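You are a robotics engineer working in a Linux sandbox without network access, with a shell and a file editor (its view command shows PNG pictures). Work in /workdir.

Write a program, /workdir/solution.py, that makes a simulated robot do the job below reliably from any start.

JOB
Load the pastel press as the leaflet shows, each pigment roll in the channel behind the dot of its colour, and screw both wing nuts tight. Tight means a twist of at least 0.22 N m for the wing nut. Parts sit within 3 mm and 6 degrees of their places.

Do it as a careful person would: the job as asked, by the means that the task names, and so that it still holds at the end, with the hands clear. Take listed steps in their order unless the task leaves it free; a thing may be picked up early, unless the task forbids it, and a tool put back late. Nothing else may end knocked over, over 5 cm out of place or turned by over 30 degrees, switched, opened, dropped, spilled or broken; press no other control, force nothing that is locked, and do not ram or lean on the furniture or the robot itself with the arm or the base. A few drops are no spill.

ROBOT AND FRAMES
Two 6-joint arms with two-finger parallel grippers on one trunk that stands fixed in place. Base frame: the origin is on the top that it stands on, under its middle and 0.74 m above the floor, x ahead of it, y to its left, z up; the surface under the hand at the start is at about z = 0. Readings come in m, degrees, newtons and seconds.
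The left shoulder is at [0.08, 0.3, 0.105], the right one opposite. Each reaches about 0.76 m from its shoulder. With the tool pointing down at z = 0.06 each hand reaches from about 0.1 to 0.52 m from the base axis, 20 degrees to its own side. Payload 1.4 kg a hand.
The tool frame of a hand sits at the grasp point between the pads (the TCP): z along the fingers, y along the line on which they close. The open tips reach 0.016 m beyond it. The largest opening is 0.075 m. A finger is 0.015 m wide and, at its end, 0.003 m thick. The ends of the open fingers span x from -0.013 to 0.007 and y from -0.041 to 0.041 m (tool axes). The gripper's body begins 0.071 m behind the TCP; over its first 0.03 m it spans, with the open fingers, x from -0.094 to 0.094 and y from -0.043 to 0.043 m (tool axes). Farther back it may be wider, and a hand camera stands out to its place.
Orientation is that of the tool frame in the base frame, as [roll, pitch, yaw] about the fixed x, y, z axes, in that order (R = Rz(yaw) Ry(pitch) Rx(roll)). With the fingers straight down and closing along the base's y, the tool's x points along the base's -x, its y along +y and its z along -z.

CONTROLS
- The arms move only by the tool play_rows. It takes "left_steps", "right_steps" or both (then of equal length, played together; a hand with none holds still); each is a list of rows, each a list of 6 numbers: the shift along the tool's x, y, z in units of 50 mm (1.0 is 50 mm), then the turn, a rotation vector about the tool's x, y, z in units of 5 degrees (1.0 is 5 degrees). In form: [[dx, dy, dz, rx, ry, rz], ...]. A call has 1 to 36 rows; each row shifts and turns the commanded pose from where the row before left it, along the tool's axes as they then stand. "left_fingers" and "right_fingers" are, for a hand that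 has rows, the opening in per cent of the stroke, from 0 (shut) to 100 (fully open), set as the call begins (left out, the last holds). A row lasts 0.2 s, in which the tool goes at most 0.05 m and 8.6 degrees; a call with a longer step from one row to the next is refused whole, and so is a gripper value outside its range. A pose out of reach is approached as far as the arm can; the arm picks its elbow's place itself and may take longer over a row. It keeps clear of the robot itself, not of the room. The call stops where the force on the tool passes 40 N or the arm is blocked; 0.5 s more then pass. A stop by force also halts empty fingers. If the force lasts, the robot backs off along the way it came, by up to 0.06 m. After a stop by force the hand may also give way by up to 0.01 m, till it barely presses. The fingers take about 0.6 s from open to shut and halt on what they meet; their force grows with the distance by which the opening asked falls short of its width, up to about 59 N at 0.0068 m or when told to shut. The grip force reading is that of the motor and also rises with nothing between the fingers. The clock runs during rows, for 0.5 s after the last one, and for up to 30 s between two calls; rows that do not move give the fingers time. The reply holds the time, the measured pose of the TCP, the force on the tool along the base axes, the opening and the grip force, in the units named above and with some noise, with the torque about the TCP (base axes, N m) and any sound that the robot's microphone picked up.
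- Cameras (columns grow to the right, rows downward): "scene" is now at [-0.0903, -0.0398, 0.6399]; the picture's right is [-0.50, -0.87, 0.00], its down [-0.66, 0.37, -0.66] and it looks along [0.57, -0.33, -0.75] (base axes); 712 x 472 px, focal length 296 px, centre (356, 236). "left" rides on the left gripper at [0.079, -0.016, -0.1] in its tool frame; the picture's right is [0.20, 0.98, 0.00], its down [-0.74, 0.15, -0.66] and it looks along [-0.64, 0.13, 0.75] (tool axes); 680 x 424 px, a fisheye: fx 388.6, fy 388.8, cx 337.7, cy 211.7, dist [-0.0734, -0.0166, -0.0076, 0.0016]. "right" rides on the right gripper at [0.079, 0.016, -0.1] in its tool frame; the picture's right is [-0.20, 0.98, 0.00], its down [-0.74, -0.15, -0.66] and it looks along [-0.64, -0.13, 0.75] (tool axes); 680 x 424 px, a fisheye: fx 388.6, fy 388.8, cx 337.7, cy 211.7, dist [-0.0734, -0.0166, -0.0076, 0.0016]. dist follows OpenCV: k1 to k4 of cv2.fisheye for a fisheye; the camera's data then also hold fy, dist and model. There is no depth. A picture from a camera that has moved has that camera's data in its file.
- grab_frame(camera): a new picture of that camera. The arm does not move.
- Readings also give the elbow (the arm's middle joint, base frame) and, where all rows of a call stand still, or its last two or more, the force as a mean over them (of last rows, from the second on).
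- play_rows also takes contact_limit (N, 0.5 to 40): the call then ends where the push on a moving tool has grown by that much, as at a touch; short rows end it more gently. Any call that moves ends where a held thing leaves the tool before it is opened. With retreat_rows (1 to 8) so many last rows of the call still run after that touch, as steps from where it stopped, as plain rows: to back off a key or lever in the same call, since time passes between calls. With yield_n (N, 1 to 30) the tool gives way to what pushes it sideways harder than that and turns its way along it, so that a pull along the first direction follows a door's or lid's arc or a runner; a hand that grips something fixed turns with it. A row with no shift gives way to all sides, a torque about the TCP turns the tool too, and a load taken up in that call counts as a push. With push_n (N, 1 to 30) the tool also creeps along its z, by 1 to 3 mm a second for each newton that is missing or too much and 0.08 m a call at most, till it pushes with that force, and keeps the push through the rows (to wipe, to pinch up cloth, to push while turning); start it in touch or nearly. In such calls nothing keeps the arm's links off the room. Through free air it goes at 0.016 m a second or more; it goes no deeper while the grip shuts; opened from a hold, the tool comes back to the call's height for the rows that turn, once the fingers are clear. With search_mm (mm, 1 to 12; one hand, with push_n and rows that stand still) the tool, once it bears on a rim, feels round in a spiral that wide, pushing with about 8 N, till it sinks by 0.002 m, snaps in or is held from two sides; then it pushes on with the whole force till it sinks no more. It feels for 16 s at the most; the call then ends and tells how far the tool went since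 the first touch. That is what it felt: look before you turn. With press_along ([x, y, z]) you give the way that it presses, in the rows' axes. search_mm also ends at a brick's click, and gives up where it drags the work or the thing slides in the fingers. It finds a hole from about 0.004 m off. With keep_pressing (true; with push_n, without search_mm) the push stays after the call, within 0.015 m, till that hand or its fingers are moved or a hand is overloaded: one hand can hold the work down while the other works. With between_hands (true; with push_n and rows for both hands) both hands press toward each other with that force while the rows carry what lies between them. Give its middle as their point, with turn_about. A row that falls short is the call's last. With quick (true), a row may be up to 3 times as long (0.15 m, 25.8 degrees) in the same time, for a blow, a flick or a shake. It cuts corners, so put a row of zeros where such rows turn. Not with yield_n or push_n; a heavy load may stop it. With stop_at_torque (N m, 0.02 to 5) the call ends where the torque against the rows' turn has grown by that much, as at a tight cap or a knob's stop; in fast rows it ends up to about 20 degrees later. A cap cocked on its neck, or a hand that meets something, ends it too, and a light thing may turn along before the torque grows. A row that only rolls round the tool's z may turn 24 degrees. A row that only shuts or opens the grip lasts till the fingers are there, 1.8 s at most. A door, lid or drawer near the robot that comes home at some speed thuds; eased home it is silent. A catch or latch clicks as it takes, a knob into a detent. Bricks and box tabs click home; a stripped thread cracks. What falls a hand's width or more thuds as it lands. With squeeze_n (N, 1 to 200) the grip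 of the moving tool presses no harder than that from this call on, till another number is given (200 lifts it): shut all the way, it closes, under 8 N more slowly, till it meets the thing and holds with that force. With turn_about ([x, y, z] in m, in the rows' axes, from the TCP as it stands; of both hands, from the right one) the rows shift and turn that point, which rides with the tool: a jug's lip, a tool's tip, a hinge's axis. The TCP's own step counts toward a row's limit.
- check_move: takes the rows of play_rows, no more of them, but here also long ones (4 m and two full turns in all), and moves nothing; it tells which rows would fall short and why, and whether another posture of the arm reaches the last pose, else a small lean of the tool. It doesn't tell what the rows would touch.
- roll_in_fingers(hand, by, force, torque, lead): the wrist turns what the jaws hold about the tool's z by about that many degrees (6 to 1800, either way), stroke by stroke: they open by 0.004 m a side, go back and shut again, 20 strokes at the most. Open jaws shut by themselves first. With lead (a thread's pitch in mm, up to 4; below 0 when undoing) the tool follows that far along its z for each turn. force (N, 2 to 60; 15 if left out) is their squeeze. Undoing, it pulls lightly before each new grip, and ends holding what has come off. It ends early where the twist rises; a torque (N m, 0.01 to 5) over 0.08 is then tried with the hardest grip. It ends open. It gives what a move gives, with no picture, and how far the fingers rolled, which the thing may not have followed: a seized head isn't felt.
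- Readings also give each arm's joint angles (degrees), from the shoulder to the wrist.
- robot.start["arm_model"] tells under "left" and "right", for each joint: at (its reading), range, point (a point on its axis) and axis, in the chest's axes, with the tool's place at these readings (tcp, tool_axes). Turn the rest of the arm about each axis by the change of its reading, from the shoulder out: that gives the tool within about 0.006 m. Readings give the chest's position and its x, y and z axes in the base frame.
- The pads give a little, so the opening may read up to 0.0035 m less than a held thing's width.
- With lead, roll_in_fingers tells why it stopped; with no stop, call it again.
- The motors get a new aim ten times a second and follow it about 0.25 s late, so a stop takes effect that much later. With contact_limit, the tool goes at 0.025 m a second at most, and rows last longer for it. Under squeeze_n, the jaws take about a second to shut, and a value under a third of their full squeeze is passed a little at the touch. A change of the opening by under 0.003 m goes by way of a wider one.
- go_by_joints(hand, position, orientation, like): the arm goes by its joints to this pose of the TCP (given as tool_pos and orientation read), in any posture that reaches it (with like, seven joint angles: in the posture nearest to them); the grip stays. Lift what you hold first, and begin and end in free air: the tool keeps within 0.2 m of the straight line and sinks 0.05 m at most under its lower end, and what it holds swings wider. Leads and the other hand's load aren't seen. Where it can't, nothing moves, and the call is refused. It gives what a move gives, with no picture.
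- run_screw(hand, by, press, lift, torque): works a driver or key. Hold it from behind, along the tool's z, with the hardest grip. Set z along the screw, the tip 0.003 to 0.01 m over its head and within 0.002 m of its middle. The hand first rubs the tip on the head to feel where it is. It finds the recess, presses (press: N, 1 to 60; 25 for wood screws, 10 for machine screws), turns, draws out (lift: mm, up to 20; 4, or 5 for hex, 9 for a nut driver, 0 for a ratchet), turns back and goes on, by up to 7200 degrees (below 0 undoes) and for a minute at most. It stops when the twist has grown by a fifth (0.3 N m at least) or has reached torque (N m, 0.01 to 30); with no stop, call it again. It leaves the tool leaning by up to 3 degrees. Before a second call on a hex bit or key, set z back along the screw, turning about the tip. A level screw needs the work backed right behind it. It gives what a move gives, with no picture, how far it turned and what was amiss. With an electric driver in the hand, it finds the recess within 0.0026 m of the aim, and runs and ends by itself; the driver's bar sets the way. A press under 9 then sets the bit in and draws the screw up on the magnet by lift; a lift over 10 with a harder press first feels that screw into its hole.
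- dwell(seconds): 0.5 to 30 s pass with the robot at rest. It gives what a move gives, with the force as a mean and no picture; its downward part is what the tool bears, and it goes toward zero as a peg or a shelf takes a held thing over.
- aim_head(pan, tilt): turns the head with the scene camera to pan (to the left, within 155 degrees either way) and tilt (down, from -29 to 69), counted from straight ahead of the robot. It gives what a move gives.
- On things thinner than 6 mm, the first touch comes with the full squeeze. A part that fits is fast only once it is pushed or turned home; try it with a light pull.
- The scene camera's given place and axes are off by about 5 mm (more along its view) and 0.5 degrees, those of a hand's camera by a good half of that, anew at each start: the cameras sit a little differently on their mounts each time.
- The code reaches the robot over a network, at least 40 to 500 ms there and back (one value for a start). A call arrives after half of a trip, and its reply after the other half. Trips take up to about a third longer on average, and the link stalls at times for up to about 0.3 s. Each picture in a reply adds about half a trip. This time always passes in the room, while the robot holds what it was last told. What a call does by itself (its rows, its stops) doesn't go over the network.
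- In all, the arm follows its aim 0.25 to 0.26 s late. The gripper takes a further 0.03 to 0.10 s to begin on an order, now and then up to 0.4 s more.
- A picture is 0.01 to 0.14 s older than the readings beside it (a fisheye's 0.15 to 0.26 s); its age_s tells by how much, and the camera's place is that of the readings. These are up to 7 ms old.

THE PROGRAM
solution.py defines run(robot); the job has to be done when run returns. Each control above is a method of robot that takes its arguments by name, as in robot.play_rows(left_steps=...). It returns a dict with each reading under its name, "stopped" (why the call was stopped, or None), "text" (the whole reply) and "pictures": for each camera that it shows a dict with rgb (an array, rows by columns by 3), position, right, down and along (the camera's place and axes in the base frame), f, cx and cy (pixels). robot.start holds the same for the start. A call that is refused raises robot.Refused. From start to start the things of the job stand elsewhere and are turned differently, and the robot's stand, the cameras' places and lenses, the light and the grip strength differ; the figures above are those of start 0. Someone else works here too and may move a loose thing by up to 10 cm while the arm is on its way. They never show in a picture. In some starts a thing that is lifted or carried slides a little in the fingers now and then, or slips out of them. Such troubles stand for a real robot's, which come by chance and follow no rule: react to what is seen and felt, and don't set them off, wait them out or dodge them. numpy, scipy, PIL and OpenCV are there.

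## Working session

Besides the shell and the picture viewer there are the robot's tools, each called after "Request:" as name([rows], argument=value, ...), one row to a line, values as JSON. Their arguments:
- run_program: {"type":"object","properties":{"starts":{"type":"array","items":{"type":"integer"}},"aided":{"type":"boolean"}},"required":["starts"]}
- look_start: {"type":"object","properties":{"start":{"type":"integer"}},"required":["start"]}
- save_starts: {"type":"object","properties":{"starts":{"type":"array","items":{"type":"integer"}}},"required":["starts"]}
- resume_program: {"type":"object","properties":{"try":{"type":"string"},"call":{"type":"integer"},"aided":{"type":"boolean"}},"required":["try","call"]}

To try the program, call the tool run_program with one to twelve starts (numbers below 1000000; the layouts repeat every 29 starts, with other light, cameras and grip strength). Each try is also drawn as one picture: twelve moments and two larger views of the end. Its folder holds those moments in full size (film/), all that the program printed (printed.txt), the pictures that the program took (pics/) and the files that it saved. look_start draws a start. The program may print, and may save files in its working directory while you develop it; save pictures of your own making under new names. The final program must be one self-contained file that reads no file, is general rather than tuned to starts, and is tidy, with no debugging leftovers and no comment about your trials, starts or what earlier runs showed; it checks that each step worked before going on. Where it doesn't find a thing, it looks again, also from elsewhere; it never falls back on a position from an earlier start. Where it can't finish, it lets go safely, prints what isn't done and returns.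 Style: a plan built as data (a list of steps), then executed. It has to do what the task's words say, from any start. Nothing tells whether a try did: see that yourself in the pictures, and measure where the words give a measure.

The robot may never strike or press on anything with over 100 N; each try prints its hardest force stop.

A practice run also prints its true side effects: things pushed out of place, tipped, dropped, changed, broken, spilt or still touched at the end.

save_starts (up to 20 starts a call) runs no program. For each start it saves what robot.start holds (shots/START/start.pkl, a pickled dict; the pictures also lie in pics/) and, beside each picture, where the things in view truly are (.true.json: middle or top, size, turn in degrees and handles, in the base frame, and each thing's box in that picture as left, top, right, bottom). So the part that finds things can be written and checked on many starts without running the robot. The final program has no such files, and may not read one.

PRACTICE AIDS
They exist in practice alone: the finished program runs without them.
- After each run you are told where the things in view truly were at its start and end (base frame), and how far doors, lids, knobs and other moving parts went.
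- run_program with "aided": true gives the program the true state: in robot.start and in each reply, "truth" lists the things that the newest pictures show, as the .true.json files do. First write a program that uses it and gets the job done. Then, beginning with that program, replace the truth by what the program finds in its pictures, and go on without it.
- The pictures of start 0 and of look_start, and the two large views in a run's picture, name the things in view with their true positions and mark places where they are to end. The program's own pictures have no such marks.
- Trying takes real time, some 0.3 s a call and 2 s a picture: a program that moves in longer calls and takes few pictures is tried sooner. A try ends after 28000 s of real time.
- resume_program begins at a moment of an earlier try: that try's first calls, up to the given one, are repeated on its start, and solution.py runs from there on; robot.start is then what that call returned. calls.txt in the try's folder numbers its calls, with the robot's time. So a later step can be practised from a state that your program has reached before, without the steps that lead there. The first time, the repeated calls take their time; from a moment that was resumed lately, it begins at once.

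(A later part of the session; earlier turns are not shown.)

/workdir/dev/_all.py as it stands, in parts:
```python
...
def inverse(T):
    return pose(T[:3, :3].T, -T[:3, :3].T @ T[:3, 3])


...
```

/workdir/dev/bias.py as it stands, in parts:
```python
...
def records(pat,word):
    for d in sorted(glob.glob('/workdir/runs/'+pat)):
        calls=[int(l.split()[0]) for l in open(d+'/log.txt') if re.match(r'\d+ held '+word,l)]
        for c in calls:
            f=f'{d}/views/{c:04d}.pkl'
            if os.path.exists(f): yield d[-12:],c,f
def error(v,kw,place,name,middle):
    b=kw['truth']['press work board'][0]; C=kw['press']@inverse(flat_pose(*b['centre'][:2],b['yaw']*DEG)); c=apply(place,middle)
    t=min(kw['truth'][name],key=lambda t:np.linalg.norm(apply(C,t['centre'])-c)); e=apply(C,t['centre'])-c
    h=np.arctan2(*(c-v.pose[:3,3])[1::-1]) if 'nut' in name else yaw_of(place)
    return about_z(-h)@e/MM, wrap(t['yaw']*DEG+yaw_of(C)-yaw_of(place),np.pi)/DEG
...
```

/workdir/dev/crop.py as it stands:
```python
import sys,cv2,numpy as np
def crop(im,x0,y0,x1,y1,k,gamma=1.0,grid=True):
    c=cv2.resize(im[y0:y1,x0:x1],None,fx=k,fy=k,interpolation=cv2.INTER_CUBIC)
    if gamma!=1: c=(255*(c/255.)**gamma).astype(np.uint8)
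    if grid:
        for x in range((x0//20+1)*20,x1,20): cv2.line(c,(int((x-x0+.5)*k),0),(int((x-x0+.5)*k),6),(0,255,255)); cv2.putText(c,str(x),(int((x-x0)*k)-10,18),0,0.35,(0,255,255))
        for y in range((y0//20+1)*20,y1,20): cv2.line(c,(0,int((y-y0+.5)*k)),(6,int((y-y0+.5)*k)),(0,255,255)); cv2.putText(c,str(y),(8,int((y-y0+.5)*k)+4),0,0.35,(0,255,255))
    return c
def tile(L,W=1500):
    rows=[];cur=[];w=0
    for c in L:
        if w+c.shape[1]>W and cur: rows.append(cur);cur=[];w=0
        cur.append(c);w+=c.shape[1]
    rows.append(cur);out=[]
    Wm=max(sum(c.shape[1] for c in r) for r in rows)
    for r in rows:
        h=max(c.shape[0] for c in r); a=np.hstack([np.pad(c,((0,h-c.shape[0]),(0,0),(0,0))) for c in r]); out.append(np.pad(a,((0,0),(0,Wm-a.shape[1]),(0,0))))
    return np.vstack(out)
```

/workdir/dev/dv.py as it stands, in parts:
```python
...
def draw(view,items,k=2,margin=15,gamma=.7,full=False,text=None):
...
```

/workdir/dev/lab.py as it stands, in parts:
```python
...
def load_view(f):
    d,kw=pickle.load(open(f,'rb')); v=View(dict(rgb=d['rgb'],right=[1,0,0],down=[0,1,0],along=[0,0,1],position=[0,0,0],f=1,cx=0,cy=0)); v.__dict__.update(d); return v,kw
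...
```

```bash
cd /workdir; cat src/80_nuts.py src/90_plan.py dev/lab.py
```

```text
# ---------------------------------------------------------------------------------------- nuts

PITCH = 1.25 * MM
OVER_WINGS = 28 * MM          # the fingertips pass over the wings this much higher than they grip
ROUND_WINGS = 55 * MM         # and clear them at this opening
WING_PLAY = 21 * DEG          # with the hub between the pads, the wings meet them at this angle
WRIST = 10.0                  # N m that the wrist gives for each radian by which it trails
SNUG, TIGHT = 0.35, 0.6       # N m: what a grip on the wings' ends can give, and what is aimed at


def on_stud(job, end, heading, height):
    """The place of a level nut on the axis of the stud at one end of the press."""
    return flat_pose(*apply(job.press(), (end * STUD_X, 0, 0))[:2], heading, height)


def turning_ranges(job, nut, end, heights):
    """The runs of headings over which the hand can work a nut, as (lean, lowest, highest); the handiest first."""
    hand, ranges = job.hand, []
    headings = hand.bearing(on_stud(job, end, 0, 0)[:3, 3]) + np.arange(-90, 91, 5) * DEG
    for lean in np.arange(15, 61, 5) * DEG:
        def free(heading):
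            targets = (on_stud(job, end, heading, height) @ tips_down(lean, 3 * MM) for height in heights)
            return all(hand.grasp_gap(target, ROUND_WINGS, (nut.name, ("stud", end))) > 6 * MM for target in targets)
        runs = [list(run) for ok, run in groupby(headings, free) if ok]
        ranges += [(lean, run[0], run[-1]) for run in runs if len(run) > 3]
    return sorted(ranges, key=lambda run: abs(run[0] - 30 * DEG) - min(run[2] - run[1], 160 * DEG))


def best_stroke(nut_yaw, ranges):
    """The stroke that turns a nut farthest: lean, first and last heading, and how the wings stand to the first.

    Fingers that close with the wings about along them take the hub; with the wings about across
    they take the wings' ends. In between they would wedge, or turn the nut back.
    """
    options = []
    for rank, (lean, low, high) in enumerate(ranges):
        for first in np.arange(high, low + 9 * DEG, -2.5 * DEG):
            wings = (nut_yaw - first + 15 * DEG) % np.pi - 15 * DEG
            if wings < 55 * DEG or abs(wings - np.pi / 2) < 15 * DEG:
                gain = first - low + (max(0, wings - WING_PLAY) if wings < 55 * DEG else 0)
                options.append((gain - 2 * DEG * rank, lean, first, low, wings))
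    if not options:
        raise Trouble("the hand cannot get a grip on a wing nut")
    return max(options)[1:]


def see_on_stud(job, nut, end):
    """Measure how a nut on a stud is turned and how high it sits."""
    view, before = job.look(), job.place(nut)
    job.screen(view, nut)
    places = [on_stud(job, end, yaw_of(before) + turn, before[2, 3]) for turn in np.arange(4) * np.pi / 4]
    fit = best_fit(search_edges(view, nut_outline, place, spread([1.2, 1.2, 1.5], [0.5, 0.5, 20]), 300, 2) for place in places)
    DEV(job, view, "on stud", [(nut_outline, fit.place)], fit=fit, now=untwist(inverse(levelled(before)) @ fit.place), z=fit.place[2, 3] / MM, yaw=yaw_of(fit.place) / DEG % 180)
    if not nut.shows_in(fit):
        nut.fitted = False
        raise Trouble(f"the {nut.name} does not show on its stud")
    job.note(nut, on_stud(job, end, yaw_of(fit.place), fit.place[2, 3]))


def free_spot(job, part):
    """A place on the board, within easy reach and near a part, that has room round it."""
    points = apply(job.press(), grid(np.arange(-330, 331, 15), np.arange(-105, 106, 15), 20) * MM)
    room = job.room.gaps(np.column_stack([points, np.zeros(len(points))]), ("table", "board", part.name))
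    out, away = (np.linalg.norm(points[:, :2] - point[:2], axis=1) for point in (job.hand.arm.foot, job.place(part)[:3, 3]))
    return points[np.argmax(np.minimum(room, 50 * MM) - 0.5 * np.maximum(0, np.abs(out - 0.33) - 0.07) - 0.05 * away), :2]


def stand_up(job, nut):
    """Take a nut that lies on its side by the ends of its wings, tip the hand over and set the nut down."""
    hand, jaws, spot = job.hand, nut.BY_WING_ENDS, free_spot(job, nut)
    corners, leans = np.vstack(NUT_BODIES) * MM, np.arange(-40, 61, 5) * DEG

    def astride(lean, side, place):
        wings = apply(place, (0, 0, 14 * MM))
        return flat_pose(*wings[:2], yaw_of(place) + side, apply(place, corners)[:, 2].min()) @ tips_down(lean, 1.5 * MM)

    def set_down(lean, heading, held):
        turned = pose(pointing(heading, lean))
        lowest = min(apply(turned @ held, corners)[:, 2].min(), apply(turned, FINGER[:3] * MM)[:, 2].min())
        return shift(*spot - (turned @ held)[:2, 3], BOARD_TOP + 2 * MM - lowest) @ turned

    def room_at(target):
        return min(hand.grasp_gap(stage, jaws.opening, (nut.name,)) for stage in (raised(target, 2 * MM), raised(target, 30 * MM)))
    options = []
    ends = [(lean, swing) for lean in leans for swing in np.arange(-90, 91, 45) * DEG
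            if room_at(pose(pointing(hand.bearing(spot) + swing, lean), (*spot, BOARD_TOP + 18 * MM))) > 0]
    for lean, side, askew in grid(leans, (-np.pi / 2, np.pi / 2), (0, -20 * DEG, 20 * DEG)):
        grasp = astride(lean, side + askew, job.place(nut))
        room, held = min(room_at(grasp), 6 * MM), inverse(grasp) @ job.place(nut)
        for last_lean, swing in ends if room > -8 * MM else ():
            tilt = tilt_of(set_down(last_lean, hand.bearing(spot) + swing, held) @ held)
            merit = 2 * room / MM - max(tilt / DEG, 15) / 2 - abs(swing) - abs(askew) / DEG
            options.append((merit, tilt, lean, side + askew, last_lean, swing))
    if not options:
        raise Trouble(f"the {nut.name} lies where it cannot be stood up")
    merit, tilt, lean, side, last_lean, swing = max(options)
    DEV(job, None, "stand up", merit=merit, tilt=tilt / DEG, lean=lean / DEG, last=last_lean / DEG, swing=swing / DEG, spot_xy=spot)
    pick(job, nut, partial(astride, lean, side), (45 * MM, 22 * MM), jaws)
    target = set_down(last_lean, hand.bearing(spot) + swing, job.held)
    hand.go(raised(target, 25 * MM), margin=15 * MM)
    DEV(job, hand.look(), "tipped nut", [(nut_outline, job.place(nut))])
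    hand.move(raised(target, -2 * MM), 3 * MM, free=False)
    let_go(job, 66 * MM)
    job.note(nut, flat_pose(*spot, yaw_of(job.place(nut)), BOARD_TOP))


def start_nut(job, nut, end):
    """Pick up a nut, set it on a stud and give it its first turn."""
    hand = job.hand
    ranges = turning_ranges(job, nut, end, (STUD_TOP - 8 * MM, STUD_TOP + 15 * MM))
    if not ranges:
        raise Trouble("the stud is out of the arm's reach")
    options = [(*clearest_grasp(job, nut, [tips_down(lean, 2 * MM)]), low, high) for lean, low, high in ranges]
    merit, grasp, low, high = max(options, key=lambda option: min(option[0], 5 * MM))
    DEV(job, None, "nut plan", merit=merit / MM, lean=180 - tilt_of(grasp) / DEG, span=(high - low) / DEG)
    job.note(nut, job.place(nut) @ flat_pose(0, 0, np.pi * (grasp[0, 2] < 0)))
    grasp = flat_pose(0, 0, np.pi * (grasp[0, 2] < 0)) @ grasp
    pick(job, nut, lambda place: levelled(place) @ grasp, (45 * MM, 22 * MM), nut.JAWS)
    check_hold(job, hand.look())

    def at(heading, height, aside=(0, 0)):
        return on_stud(job, end, heading, STUD_TOP + height) @ shift(*aside) @ inverse(job.held)
    hand.go(hand.above(at(high, 0), 25 * MM), margin=15 * MM)
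    check_hold(job, job.look())
    hand.move(at(high, 8 * MM), 5 * MM)
    for aside in np.array([(0, 0), (0, 0), (1.5, 0), (-1.5, 0), (0, 1.5), (0, -1.5), (3, 0), (-3, 0)]) * MM:
        check_hold(job, job.look())
        hand.arrive(at(high, 3 * MM, aside), 0.5 * MM, job.held[:3, 3])
        hand.move(at(high, -10 * MM, aside), 1.5 * MM, free=False)
        DEV(job, None, "nut down", now=untwist(inverse(on_stud(job, end, high, STUD_TOP)) @ job.place(nut)), F=hand.force())
        if job.place(nut)[2, 3] < STUD_TOP - 2.5 * MM:
            break
        hand.move(at(high, 8 * MM), 3 * MM, free=False)
    else:
        raise Trouble(f"the {nut.name} does not go onto its stud")
    path = [hand.arm.solve(at(heading, -10 * MM))[0] for heading in np.linspace(high, low, 2 + int((high - low) / (6 * DEG)))]
    job.release()
    nut.fitted = True
    hand.run(path, free=False)
    job.note(nut, on_stud(job, end, low, STUD_TOP - 4.5 * MM))
    let_go(job, ROUND_WINGS, OVER_WINGS)


def stroke(job, nut, end, ranges):
    """Grip a nut afresh and turn it on; gives the twist that it took."""
    hand = job.hand

    def at(heading):
        return on_stud(job, end, heading, max(job.place(nut)[2, 3], NUT_SEAT)) @ tips_down(lean, 3 * MM)

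    def turn(headings, **options):
        try:
            hand.run([hand.arm.solve(at(heading))[0] for heading in headings], free=False, **options)
        except Stop as stop:
            if "torque" not in str(stop):
                raise
            return headings[-1] + wrap(yaw_of(hand.tool() @ inverse(at(headings[-1])))), 0.0
        return headings[-1], -WRIST * hand.miss(at(headings[-1]))[5]
    lean, first, low, wings = best_stroke(yaw_of(job.place(nut)), ranges)
    hand.go(hand.above(at(first), OVER_WINGS), ROUND_WINGS, 8 * MM)
    see_on_stud(job, nut, end)
    lean, first, low, wings = best_stroke(yaw_of(job.place(nut)), ranges)
    if np.abs(hand.miss(at(first))[3:]).max() > 8 * DEG:
        hand.go(hand.above(at(first), OVER_WINGS), ROUND_WINGS, 8 * MM)
    hand.move(at(first), 7 * MM, free=False)
    by_hub = wings < 55 * DEG
    sweep = np.linspace(first, low, 2 + int((first - low) / (7.5 * DEG)))
    heading, twist_now = turn([first] * 2 + list(sweep), opening=0, stop_at_torque=SNUG)
    DEV(job, None, "   swept", left=(heading - low) / DEG, twist=twist_now, T=hand.torque()[2], opening=hand.opening() / MM)
    while heading > low + 2 * DEG and twist_now < (TIGHT if by_hub else SNUG):
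        heading, twist_now = turn(np.linspace(heading, max(low, heading - (6 if twist_now > 0.2 else 9) * DEG), 3)[1:])
        DEV(job, None, "   turn", left=(heading - low) / DEG, twist=twist_now, T=hand.torque()[2], opening=hand.opening() / MM)
    wings = WING_PLAY if by_hub and twist_now > 0.2 else min(wings, WING_PLAY) if by_hub else wings
    job.note(nut, on_stud(job, end, heading + wings, job.place(nut)[2, 3] - PITCH * (first - heading) / (2 * np.pi)))
    DEV(job, None, "stroke", lean=lean / DEG, wings=wings / DEG, turned=(first - heading) / DEG, twist=twist_now)
    let_go(job, ROUND_WINGS, OVER_WINGS)
    return twist_now


def tighten(job, nut, end):
    """Turn a nut on, stroke by stroke, till it is down and tight."""
    ranges, snug = turning_ranges(job, nut, end, (NUT_SEAT + 2 * MM, STUD_TOP + 10 * MM)), 0
    DEV(job, None, "ranges", ranges=np.array([(lean, high - low) for lean, low, high in ranges[:4]]) / DEG)
    for _ in range(100):
        twist_now = stroke(job, nut, end, ranges)
        snug += twist_now > SNUG
        if twist_now > TIGHT or snug > 2:
            see_on_stud(job, nut, end)
            if job.place(nut)[2, 3] > NUT_SEAT + 2.5 * MM:
                raise Trouble(f"the {nut.name} binds before it is down")
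            return
    raise Trouble(f"the {nut.name} does not come tight")


def fit_nut(job, nut, far):
    """Screw a nut tight on the stud that is farther from the arm, or on the nearer one."""
    end = int(np.sign(np.cos(yaw_of(job.press()) - job.hand.bearing(job.press()[:3, 3])))) * (1 if far else -1)
    bearing = job.hand.bearing(on_stud(job, end, 0, 0)[:3, 3])
    make_way(job, [on_stud(job, end, bearing + turn, NUT_SEAT) @ tips_down(40 * DEG, 0) for turn in (-20 * DEG, 0, 20 * DEG)])
    for _ in range(5):
        if nut.fitted:
            return tighten(job, nut, end)
        locate(job, nut)
        if tilt_of(job.place(nut)) > 40 * DEG:
            stand_up(job, nut)
        elif np.linalg.norm((job.place(nut) - on_stud(job, end, 0, 0))[:2, 3]) < 6 * MM:
            nut.fitted = True
        else:
            start_nut(job, nut, end)
    raise Trouble(f"the {nut.name} does not stay upright")


# ---------------------------------------------------------------------------------------- plan

ATTEMPTS = 5


def recover(job):
    """After a step has failed: put back what is still in the fingers, and draw the hand clear."""
    hand, part = job.hand, job.holding
    if hand is None:
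        return
    if job.still_holds():
        back = job.press() @ job.taken_at
        hand.move(hand.above(hand.tool(), 60 * MM), 6 * MM, free=False)
        hand.go(hand.above(back, 30 * MM), margin=15 * MM)
        hand.move(back, 4 * MM, free=False)
    elif part is not None:
        fallen = levelled(job.place(part))
        job.release()
        job.note(part, raised(fallen, BOARD_TOP - part.low[2] * MM - fallen[2, 3]))
    let_go(job, min(OPEN, max(hand.opening() + 15 * MM, ROUND_WINGS)), 45 * MM)


def park(job):
    job.hand.grip(OPEN)
    job.hand.run(job.hand.route(job.hand.lifted(job.hand.joints(), 0.22), 15 * MM))


def plan(job):
    first, second = job.nuts
    return [
        ("find the press", find_press),
        ("find the leaflet", locate_leaflet),
        ("calibrate the hand", calibrate),
        ("read the dots", read_dots),
        ("look over the parts", survey),
        ("set the lower mould on the studs", fit_mould, job.lower),
        ("lay the first roll", lay_roll),
        ("lay the second roll", lay_roll),
        ("lay the third roll", lay_roll),
        ("check the rolls", check_rolls),
        ("set the upper mould on the studs", fit_mould, job.upper),
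        ("screw the far wing nut tight", fit_nut, first, True),
        ("screw the near wing nut tight", fit_nut, second, False),
        ("try the far wing nut again", fit_nut, first, True),
        ("try the near wing nut again", fit_nut, second, False),
        ("take the hand away", park),
    ]


def carry_out(job, name, step, *arguments):
    """Do one step, trying again after a failure; tells whether it worked."""
    for _ in range(ATTEMPTS):
        try:
            step(job, *arguments)
            return True
        except (Trouble, job.robot.Refused) as trouble:
            print(f"{name}: {trouble}")
            DEV(job, None, "TROUBLE", why=f"{name}: {trouble}")
        for _ in range(2):
            try:
                recover(job)
                break
            except (Trouble, job.robot.Refused) as trouble:
                print(f"while drawing back: {trouble}")
                DEV(job, None, "TROUBLE", why=f"recover: {trouble}")
    return False


def run(robot):
    job = Job(robot)
    steps = plan(job)
    for index, step in enumerate(steps):
        if not carry_out(job, *step):
            print("Not done: " + "; ".join(name for name, *_ in steps[index:]))
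            return
    print("The press is loaded and both wing nuts are tight.")
"""dev harness: call counting, logging, checkpoints"""
import dv
from dv import *
import time,re
RUN=os.path.basename(os.getcwd()); START=int(re.search(r'start(\d+)',RUN).group(1)) if 'start' in RUN else -1
LOG=open('log.txt','a',buffering=1) if START>=0 else sys.stdout
def log(*a): print(*a,file=LOG)
class Spy:
    def __init__(s,robot,n=0): s.r=robot; s.n=n; s.start=robot.start; s.Refused=robot.Refused; s.truth={}; s.note(robot.start)
    def note(s,r):
        for t in r.get('truth') or []: s.truth.setdefault(t['name'],[])
        names={t['name'] for t in r.get('truth') or []}
        for n in names: s.truth[n]=[t for t in r['truth'] if t['name']==n]
    def __getattr__(s,k):
        if k.startswith('__') or k=='r': raise AttributeError(k)
        f=getattr(s.r,k)
        def g(**kw):
            s.n+=1; r=f(**kw); s.note(r)
            if r.get('stopped'): log('   STOP',s.n,r['stopped'])
            for l in r.get('text','').split('\n'):
                if k!='grab_frame' and l and not re.match(r'(time_s|left|right|chest|head|stops so|stopped in)',l): log('   text',s.n,l)
            return r
        return g
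    def __getstate__(s): return {}
def save(name,robot,*things):
    os.makedirs('/workdir/ck',exist_ok=True); pickle.dump((robot.n,robot.truth,things),open(f'/workdir/ck/{START}_{name}.pkl','wb')); log('CHECKPOINT',name,robot.n)
def restore(name,robot):
    n,truth,things=pickle.load(open(f'/workdir/ck/{START}_{name}.pkl','rb')); spy=Spy(robot,n); spy.truth={**truth,**spy.truth}
    for t in things:
        if hasattr(t,'robot'): t.robot=spy
        if getattr(t,'hand',None): t.hand.robot=spy
    return (spy,*things)
def shot(robot,view,items,tag=''):
    os.makedirs('dbg',exist_ok=True); cv2.imwrite(f'dbg/{robot.n:04d}{tag}.jpg',draw(view,items,k=2,full=True,gamma=.8),[1,80])
def keep(robot,view,**kw):
    os.makedirs('views',exist_ok=True); d={k:v for k,v in view.__dict__.items() if k not in('channels','edge_distances')}; pickle.dump((d,kw),open(f'views/{robot.n:04d}.pkl','wb'))
def load_view(f):
    d,kw=pickle.load(open(f,'rb')); v=View(dict(rgb=d['rgb'],right=[1,0,0],down=[0,1,0],along=[0,0,1],position=[0,0,0],f=1,cx=0,cy=0)); v.__dict__.update(d); return v,kw
def true_place(t,dz): return flat_pose(*t['centre'][:2],t['yaw']*DEG,t['centre'][2]-dz)
NAMES={'lower mould':'lower mould','upper mould':'steel-backed upper mould','red roll':'red pigment roll','blue roll':'blue pigment roll','yellow roll':'yellow pigment roll','first wing nut':'wing nut','second wing nut':'wing nut'}
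def _dev(job,view,tag,items=(),**kw):
    if tag=='TROUBLE':
        import traceback; kw['why']=kw['why'][:130]+' @ '+'>'.join(f.name for f in traceback.extract_tb(sys.exc_info()[2])[1:])
    r=job.robot; f=kw.pop('fit',None); part=kw.pop('part',None)
    for k in ('by','miss','now','spot'):
        if k in kw: kw[k]=np.r_[kw[k][:3]/MM,kw[k][3:]/DEG]
    if part is not None and 'press work board' in r.truth and NAMES[part.name] in r.truth:
        b=r.truth['press work board'][0]; C=job.press()@inverse(flat_pose(*b['centre'][:2],b['yaw']*DEG)); c=apply(f.place,part.middle)
        kw['true']=min([(apply(C,t['centre'])-c)/MM for t in r.truth[NAMES[part.name]]],key=np.linalg.norm)
    log(r.n,tag,*([f'share {f.share:.2f} n {f.count}'] if f else []),*[f'{k}='+(np.array2string(np.asarray(v,float),precision=1 if k in('by','miss','now','spot','true','F','off') else 3,separator=' ').replace('\n','') if not isinstance(v,str) else v) for k,v in kw.items()])
    if view is not None:
        shot(r,view,items,tag.replace(' ','_')); keep(r,view,tag=tag,truth=r.truth,press=job.press() if job.hand else None,leaflet=job.leaflet,items=[p for _,p in items])
dv.DEV=_dev
def status(hand,T,tag=''):
    log(tag,hand.robot.n,'miss',hand.miss(T,(0,0,0),np.r_[[1/MM]*3,[1/DEG]*3]),'F',hand.force(),hand.torque(),'load',round(hand.load,3),'open',hand.opening())
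def truth_place(job,name,k=0,t=None):
    """true place (underside origin) in the calibrated frame"""
    T=job.robot.truth; b=T['press work board'][0]; B=flat_pose(*b['centre'][:2],b['yaw']*DEG)
    t=t or (T[name][k] if name in T else [t for t in truth_of(START%29) if t['name']==name][k])
    return job.press()@inverse(B)@true_place(t,t['size'][2]/2)
def block(v,place,h): v.blocks.append((place,np.array([-.0845,-.0305,-.0015]),np.array([.0845,.0305,h+.0015])))
def find(job,shape,T,D,tag='',draws=1500,v=None):
    v=v or job.hand.look(); f=search_edges(v,shape,T,D,draws); _dev(job,v,tag,[(shape,f.place)],fit=f,moved=six(inverse(T)@f.place).round(1)); return f.place

def guarded(f):
    def run(robot):
        try: f(robot)
        except Exception as e:
            import traceback; log(traceback.format_exc()); print('FAILED',type(e).__name__,e)
    return run
def steps(robot,first=0,last=99,ck=None,extra={}):
    if first or ck: robot,job=restore(ck or f's{first}',robot)
    else: job=Job(Spy(robot))
    t0=time.process_time()
    for i,step in enumerate(plan(job)):
        if not first<=i<=last: continue
        if i in extra: carry_out(job,'extra',extra[i])
        if i>=5: save(f's{i}',job.robot,job)
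        log('STEP',i,step[0],'cpu',round(time.process_time()-t0))
        if not carry_out(job,*step): print('NOT DONE',i,step[0]); return
    if last<99: save(f's{last+1}',job.robot,job)
    print('done, cpu',round(time.process_time()-t0)); return job


def drop_nut(job,k=0,lean=-35,height=.03):
    """test only: let a nut fall over"""
    nut,hand=job.nuts[k],job.hand; locate(job,nut)
    if tilt_of(job.place(nut))<.5:
        spot=free_spot(job,nut); _,g=clearest_grasp(job,nut,[tips_down(35*DEG,2*MM)])
        pick(job,nut,lambda p:levelled(p)@g,(45*MM,22*MM),nut.JAWS)
        hand.go(pose(pointing(hand.bearing(spot)+1.3,lean*DEG),(*spot,.03+height))); job.release(); hand.grip(.05,4); let_go(job,.05); job.note(nut,flat_pose(*spot,0,.01))
def nut_test(job):
    for h in (.02,.05,.08):
        drop_nut(job,0,-35,h); nut=job.nuts[0]
        for _ in range(4):
            locate(job,nut); log('NUT tilt',round(tilt_of(job.place(nut))/DEG),[t['centre'] for t in job.robot.truth['wing nut']])
            if tilt_of(job.place(nut))<40*DEG: break
            stand_up(job,nut)
```

```bash
cd /workdir; cat src/50_hand.py src/40_calibration.py
```

```text
# ---------------------------------------------------------------------------------------- hand

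def read_tool(reply, side):
    roll, pitch, yaw = np.array(reply[side + "_orientation"]) * DEG
    return pose(about_z(yaw) @ about_y(pitch) @ about_x(roll), reply[side + "_tool_pos"])


class Hand:
    """One arm with its gripper and camera, moved to true poses despite friction and misreadings."""

    FRICTION = np.array([0.27, 0.78, 0.55, 0.55, 0.5, 0.38]) * DEG   # a moving joint trails by this
    SCATTER = np.array([0.07, 0.09, 0.13, 0.11, 0.11, 0.11]) * DEG   # and stops this far off
    STIFFNESS = np.array([80.0, 80, 80, 10, 10, 10])                # N m a radian
    LEAST_ELBOW = 20 * DEG

    def __init__(self, robot, side, room, press):
        self.robot, self.side, self.room, self.reply = robot, side, room, robot.start
        self.arm = Arm(robot.start, side)
        self.aim = read_tool(robot.start, side)
        mount = inverse(self.aim) @ View(robot.start["pictures"][side]).read_pose
        self.calibration = Calibration(self.arm, mount, press, self.arm.solve(self.aim)[0])
        self.held = np.zeros((0, 4))
        self.doubt = np.zeros((7, 7))
        self.bear(np.zeros(3))
        self.doubt[:6, :6] = spread([2] * 3, [0.4] * 3)

    def tool(self):
        return self.calibration.tool()

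    def joints(self):
        return self.calibration.q + self.calibration.error(self.calibration.q, self.calibration.way)

    def opening(self):
        return self.reply[self.side + "_opening"]

    def force(self):
        return np.array(self.reply[self.side + "_force"])

    def torque(self):
        return np.array(self.reply[self.side + "_ft_torque"])

    def bearing(self, point):
        """The direction from the arm's foot to a point."""
        return np.arctan2(point[1] - self.arm.foot[1], point[0] - self.arm.foot[0])

    def look(self):
        view = View(self.robot.grab_frame(camera=self.side)["pictures"][self.side])
        view.pose = self.calibration.camera()
        view.hidden = fingers_mask(view, self.tool(), self.opening())
        return view

    # What the arm can reach, and by which way.

    def body(self, q, opening=None):
        opening = self.opening() if opening is None else opening
        return arm_balls(self.arm, q, np.vstack([hand_balls(self.side, round(opening / MM)), self.held]))

    def reach(self, target):
        """The true joint angles for a pose, or None if the arm cannot take it."""
        q, short = self.arm.solve(target)
        read = q - self.calibration.error(q, np.zeros(6))
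        return q if short == 0 and self.arm.room(read) > 0 and min(q[2], read[2]) > self.LEAST_ELBOW else None

    def gap(self, target, opening=None, ignore=()):
        """The room round the arm at a pose; far below zero if it is out of reach."""
        q = self.reach(target)
        return -1.0 if q is None else self.room.gap(self.body(q, opening), ignore)

    def grasp_gap(self, target, opening, ignore=()):
        """The same, but the fingertips, which have to come close to things, need a quarter of the room."""
        q = self.reach(target)
        if q is None:
            return -1.0
        body = self.body(q, opening)
        tips = np.linalg.norm(body[:, :3] - target[:3, 3], axis=1) < opening / 2 + 15 * MM
        return float((self.room.gaps(body, ignore) * (1 + 3 * tips)).min())

    def above(self, target, height):
        """A pose that much higher, drawn in towards the foot as far as the arm needs."""
        for back in np.arange(0, 0.06, 0.003):
            higher = shift(*about_z(self.bearing(target[:3, 3])) @ (-back, 0, height)) @ target
            if self.reach(higher) is not None:
                break
        return higher

    def lifted(self, q, height):
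        """The same joint angles with the shoulder raised till the tool is at that height."""
        q = q.copy()
        while self.arm.tool(q)[2, 3] < height and q[1] > -45 * DEG:
            q[1] -= 1.5 * DEG
        return q

    @staticmethod
    def joint_line(start, end):
        rows = max(np.linalg.norm((end - start)[:3]) / (3.5 * DEG), np.linalg.norm((end - start)[3:]) / (7 * DEG), 1e-3)
        return [end + (start - end) * left / rows for left in [*np.arange(rows - 1, 0.5, -1), min(0.35, rows / 3), 0]]

    def spare(self, path, margin, opening=None):
        """The least room along a path beyond the margin, which shrinks to what its two ends have."""
        bodies = [self.body(q, opening) for q in path]
        gaps = np.array([self.room.gaps(body) for body in bodies])
        needed = np.full(gaps.shape, margin)
        for end in (0, -1):
            away = np.linalg.norm((bodies - bodies[end])[..., :3], axis=2)
            needed = np.minimum(needed, gaps[end] + 0.15 * away - 1.5 * MM)
        return (gaps - needed).min()

    def route(self, goal, margin, opening=None):
        start = self.joints()
        level, options = max(self.arm.tool(q)[2, 3] for q in (start, goal)), []
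        for height in (0, *(level + lift for lift in (0, 0.025, 0.05, 0.09, 0.14, 0.2))):
            corners = [start, self.lifted(start, height), self.lifted(goal, height), goal]
            path = [start] + [q for a, b in zip(corners, corners[1:]) if np.any(a != b) for q in self.joint_line(a, b)]
            options.append((self.spare(path, margin, opening), path))
            if options[-1][0] >= 0:
                break
        spare, path = max(options, key=lambda option: option[0])
        if spare < -0.6 * margin:
            raise Trouble("there is no clear way for the arm")
        return path

    # Moving.

    def _take(self, reply):
        self.reply = reply
        self.calibration.follow(self.arm.solve(read_tool(reply, self.side))[0])
        if reply["stopped"]:
            self.aim = read_tool(reply, self.side)
            self.doubt[:6, :6] += spread([8] * 3, [1.5] * 3)
            raise Stop(reply["stopped"].split(";")[0])

    def _play(self, commands, opening=None, **options):
        """Send commanded joint angles, one set a row."""
        if opening is not None:
            options[self.side + "_fingers"] = float(np.clip(100 * opening / OPEN, 0, 100))
        rows = []
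        for q in commands:
            start, end = self.aim, self.arm.tool(q)
            way = untwist(inverse(start) @ end)
            parts = int(max(np.linalg.norm(way[:3]) / (45 * MM), np.linalg.norm(way[3:]) / (8 * DEG))) + 1
            for part in range(1, parts + 1):
                aim = between(start, end, part / parts)
                step, self.aim = untwist(inverse(self.aim) @ aim), aim
                rows.append([float(x) for x in np.concatenate([step[:3] / (50 * MM), step[3:] / (5 * DEG)])])
        for first in range(0, len(rows), 36):
            self._take(self.robot.play_rows(**{self.side + "_steps": rows[first:first + 36]}, **options))

    def _command(self, q, way):
        """The joint readings that go with true angles, and the command that bears the load there."""
        goal = q - self.calibration.error(q - self.calibration.error(q, way), way)
        return goal, goal - self.load * self.sag(goal)

    def run(self, path, free=True, **options):
        """Go through true joint angles, leading each joint by its friction, then ease off."""
        before = self.calibration.q
        last, way, push, commands = self.joints(), self.calibration.way, np.zeros(6), []
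        for q in path:
            way = np.clip(way + (q - last) / (0.15 * DEG), -1, 1)
            push = np.clip(push + (q - last) / (0.03 * DEG), -1, 1)
            goal, rest = self._command(q, way)
            commands.append(rest + push * self.FRICTION)
            last = q
        self._play(commands + [commands[-1]] * 2 + [rest + 0.2 * push * self.FRICTION], **options)
        if free:
            self._learn(goal, np.abs(push) > 0.9, np.linalg.norm(self.calibration.q - before))

    def give(self, q, force, point):
        """How far the joints give under a force on a point in the tool's axes."""
        tool, places, axes = self.arm.chain(q)
        return (np.cross(apply(tool, point) - places, force) * axes).sum(1) / self.STIFFNESS

    def sag(self, q):
        return self.give(q, self.load_force, self.load_point)

    def _learn(self, goal, moved, distance):
        """Correct the tracked command and the load by where the joints that moved came to rest."""
        tool, places, axes = self.arm.chain(goal)
        self.doubt[:6, :6] += spread([0.05 + 0.5 * distance] * 3, [0.01 + 0.05 * distance] * 3)
        slopes = np.vstack([np.cross(axes, tool[:3, 3] - places).T, axes.T])
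        slopes = np.column_stack([np.linalg.inv(slopes), self.sag(goal)])[moved]
        noise = np.diag((1.3 * self.SCATTER[moved]) ** 2)
        gain = self.doubt @ slopes.T @ np.linalg.inv(slopes @ self.doubt @ slopes.T + noise)
        change = gain @ (self.calibration.q - goal)[moved]
        self.doubt -= gain @ slopes @ self.doubt
        self.aim = pose(rotation(change[3:6]) @ self.aim[:3, :3], self.aim[:3, 3] + change[:3])
        self.load += change[6]

    def go(self, target, opening=None, margin=20 * MM):
        """Travel to a pose through free air."""
        goal = self.reach(target)
        if goal is None:
            raise Trouble("a pose is out of reach")
        self.run(self.route(goal, margin, opening), opening=opening)

    def straight(self, start, target, step, turn=5 * DEG):
        """True joint angles along a straight line of the tool, slowing towards its end."""
        way = untwist(inverse(start) @ target)
        rows = max(np.linalg.norm(way[:3]) / step, np.linalg.norm(way[3:]) / turn, 1e-3)
        left = [*np.arange(rows - 1, 0.5, -1), min(0.35, rows / 3), 0]
        return [self.arm.solve(between(start, target, 1 - x / rows))[0] for x in left]

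    def move(self, target, step=12 * MM, turn=5 * DEG, **options):
        self.run(self.straight(self.tool(), target, step, turn), **options)

    def miss(self, target, point=(0, 0, 0), weights=1.0):
        """How far a point in the tool's axes is from where it belongs, and how far the tool is turned."""
        tool = self.tool()
        return weights * np.concatenate([apply(target, point) - apply(tool, point),
                                         rotation_vector(target[:3, :3] @ tool[:3, :3].T)])

    def arrive(self, target, tolerance=0.6 * MM, point=(0, 0, 0)):
        """Shiver the joints out of their friction, then nudge as few of them as will do."""
        goal, rest = self._command(self.arm.solve(target)[0], np.zeros(6))
        swings = [(-1) ** k * (self.FRICTION + 0.4 * DEG * (1 - k / 5)) * (1, 1, -1, 1, 1, 1) for k in range(10)]
        self._play([rest + swing for swing in swings for _ in range(2)] + [rest])
        self._learn(goal, np.ones(6, bool), 0.0)
        weights = np.array([1, 1, 0.5, 0.03, 0.03, 0.03])
        for _ in range(3):
            miss = self.miss(target, point, weights)
            if np.linalg.norm(miss) < tolerance:
                return
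            tool, places, axes = self.arm.chain(self.joints())
            slopes = weights[:, None] * np.vstack([np.cross(axes, apply(tool, point) - places).T, axes.T])
            options = []
            for subset in range(1, 64):
                chosen = slopes * [subset >> j & 1 for j in range(6)]
                nudge = np.linalg.lstsq(chosen, miss, rcond=None)[0]
                options.append((np.sum((chosen @ nudge - miss) ** 2) + np.sum((chosen * self.SCATTER) ** 2), subset, nudge))
            self.run([self.joints() + min(options)[2]])

    def grip(self, opening, rows=1, squeeze=200):
        self._play([self.arm.solve(self.aim)[0]] * rows, opening, squeeze_n=squeeze)

    def bear(self, force, point=(0, 0, 0)):
        """Lead the arm against a force that acts on a point in the tool's axes; its size is then learnt."""
        self.load, self.load_force, self.load_point = 1.0, force, point
        self.doubt[6], self.doubt[:, 6] = 0, 0
        self.doubt[6, 6] = 0.3 ** 2


# --------------------------------------------------------------------------------- calibration

class Calibration:
    """What lies between an arm's readings and the truth: a Kalman filter fed by views of the press.

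    Each joint has an offset, a slope, a flex under weight, some play and a part that wanders as the
    arm moves. The camera's seat on the hand and the place of the press are estimated with them.
    """

    OFFSET, SLOPE, FLEX, PLAY, WANDER, SEAT = (slice(i, i + 6) for i in range(0, 36, 6))
    PRESS = slice(36, 39)
    WANDERING = np.array([0.07, 0.12, 0.12, 0.15, 0.12, 0.12]) * DEG

    def __init__(self, arm, mount, press, q):
        self.arm, self.mount, self.first_press = arm, mount, press
        self.q, self.way = q, np.zeros(6)
        self.home, self.home_torques = q, arm.weight_torques(q)
        self.state = np.zeros(39)
        self.state[self.PLAY] = -np.array([0.17, 0.05, 0.05, 0.05, 0.05, 0.05]) * DEG
        self.doubt = np.diag(np.concatenate([
            np.array([1.0, 2, 2, 2.5, 2.5, 2.5]) * DEG, np.full(6, 0.3 * DEG), np.full(6, 0.4 * DEG),
            np.full(6, 0.06 * DEG), self.WANDERING, np.full(3, 3 * MM), np.full(3, 0.25 * DEG),
            [10 * MM, 10 * MM, 1.5 * DEG]]) ** 2)

    def follow(self, q):
        """Take note of a new reading of the joints."""
        moved = q - self.q
        kept = np.exp(-(np.linalg.norm(moved) + 0.2 * DEG) / (40 * DEG))
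        self.state[self.WANDER] *= kept
        self.doubt[self.WANDER] *= kept
        self.doubt[:, self.WANDER] *= kept
        self.shake(np.sqrt(1 - kept ** 2))
        self.q, self.way = q, np.clip(self.way + moved / (0.15 * DEG), -1, 1)

    def shake(self, amount):
        self.doubt[self.WANDER, self.WANDER] += np.diag((amount * self.WANDERING) ** 2)

    def _terms(self, q, way):
        return np.stack([np.ones(6), q - self.home, self.arm.weight_torques(q) - self.home_torques, way, np.ones(6)])

    def error(self, q, way):
        """True joint angles minus read ones."""
        return (self._terms(q, way) * self.state[:30].reshape(5, 6)).sum(0)

    def tool(self):
        return self.arm.tool(self.q + self.error(self.q, self.way))

    def seat(self):
        return twist(self.state[self.SEAT]) @ self.mount

    def camera(self):
        return self.tool() @ self.seat()

    def press(self):
        return self.first_press @ flat_pose(*self.state[self.PRESS])

    def _slopes(self, place):
        """How a thing at `place` seems to move, in its own axes, with each part of the state."""
        tool, points, axes = self.arm.chain(self.q + self.error(self.q, self.way))
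        R, p = place[:3, :3], place[:3, 3]

        def turns(about, at):
            return np.vstack([R.T @ np.cross(about, p - at).T, R.T @ about.T])
        joints = turns(axes, points)
        shifts = np.vstack([R.T @ tool[:3, :3], np.zeros((3, 3))])
        return np.hstack([-joints * term for term in self._terms(self.q, self.way)]
                         + [-shifts, -turns(tool[:3, :3].T, tool[:3, 3]), np.eye(6)[:, [0, 1, 5]]])

    def press_doubt(self):
        slopes = self._slopes(self.press())
        return slopes @ self.doubt @ slopes.T

    def _update(self, slopes, miss, noise, before):
        gain = self.doubt @ slopes.T @ np.linalg.inv(slopes @ self.doubt @ slopes.T + noise)
        self.state = before + gain @ (miss + slopes @ (self.state - before))
        return gain

    def see_press(self, in_camera, noise):
        before = self.state.copy()
        for _ in range(3):
            slopes = self._slopes(self.press())
            gain = self._update(slopes, untwist(inverse(self.press()) @ self.camera() @ in_camera), noise, before)
        self.doubt = self.doubt - gain @ slopes @ self.doubt
        self.doubt = (self.doubt + self.doubt.T) / 2

    def see_fingers(self, in_camera, noise):
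        slopes = -np.eye(39)[self.SEAT]
        gain = self._update(slopes, untwist(self.seat() @ in_camera), noise, self.state.copy())
        self.doubt = self.doubt - gain @ slopes @ self.doubt
```

```bash
cd /workdir; cat > /tmp/show.py <<'EOF'
import sys; sys.path.insert(0,'/workdir/dev')
from bias import *
ims=[]
for word,name,middle,shape in (('lower','lower mould',(0,0,.009),lower_outline),('upper','steel-backed upper mould',(0,0,.01),upper_outline)):
    n=0
    for d,c,f in records('027_start174',word):
        v,kw=load_view(f); P=kw['items'][0]; rel=inverse(kw['press'])@P
        if name not in kw['truth'] or abs(rel[1,3])>.005 or abs(rel[0,3])>.08 or not .074<rel[2,3]<.09: continue
        print(d,c,error(v,kw,P,name,middle),kw['truth'][name][0])
        ims.append(draw(v,[(shape,P)],k=2,full=True,gamma=.8)); break
cv2.imwrite('v/a.png',np.vstack(ims))
EOF
python /tmp/show.py; cat dev/dv.py
```

```text
027_start174 90 (array([ 1.45, -0.03, -0.32]), np.float64(-0.14533742583500134)) {'name': 'lower mould', 'centre': [0.522, -0.326, 0.097], 'size': [0.166, 0.058, 0.018], 'yaw': -45.0, 'tilt': 1, 'foot_top_z': [0.087, 0.106]}
027_start174 236 (array([ 1.8 , -1.21, -0.6 ]), np.float64(0.26278258594772863)) {'name': 'steel-backed upper mould', 'centre': [0.518, -0.328, 0.094], 'size': [0.166, 0.058, 0.02], 'yaw': 136.0, 'tilt': 1, 'foot_top_z': [0.083, 0.105]}
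"""dev helpers"""
import sys,glob,pickle,json,os
sys.path.insert(0,'/workdir/dev')
from crop import crop,tile
def source(): return ''.join(open(f).read() for f in sorted(glob.glob('/workdir/src/*.py')))
exec(compile(source(),'/workdir/dev/_all.py','exec'))
open('/workdir/dev/_all.py','w').write(source())
def DEV(*a,**k): pass
np.set_printoptions(suppress=True,linewidth=200,precision=2)
def draw(view,items,k=2,margin=15,gamma=.7,full=False,text=None):
    im=cv2.resize((255*(view.rgb[...,::-1]/255.)**gamma).astype(np.uint8),None,fx=k,fy=k,interpolation=cv2.INTER_CUBIC); A=[]
    for (shape,place),col in zip(items,[(255,0,255),(0,255,0),(0,128,255),(255,255,0)]*5):
        _,uv,_,_=seen_edges(view,shape,place); A.append(uv)
        for u in uv: cv2.circle(im,tuple(((u+.5)*k).astype(int)),1,col,-1)
    uv=np.vstack(A) if A else []
    if not full and len(uv):
        lo=(np.clip(uv.min(0)-margin,0,[view.width,view.height])*k).astype(int); hi=(np.clip(uv.max(0)+margin,0,[view.width,view.height])*k).astype(int)
        im=im[lo[1]:hi[1],lo[0]:hi[0]].copy()
    if text: cv2.putText(im,text,(3,13),0,0.45,(0,255,255),1)
    return im
def start_of(s): return pickle.load(open(f'/workdir/shots/{s}/start.pkl','rb'))
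def truth_of(s):
    T={}
    for c in ['scene','left','right']:
        for t in json.load(open(f'/workdir/shots/{s}/pics/000_{c}.true.json'))['things']: T[(t['name'],tuple(t['centre']))]=t
    return list(T.values())
def six(T): u=untwist(T); return np.r_[u[:3]/MM,u[3:]/DEG]
```

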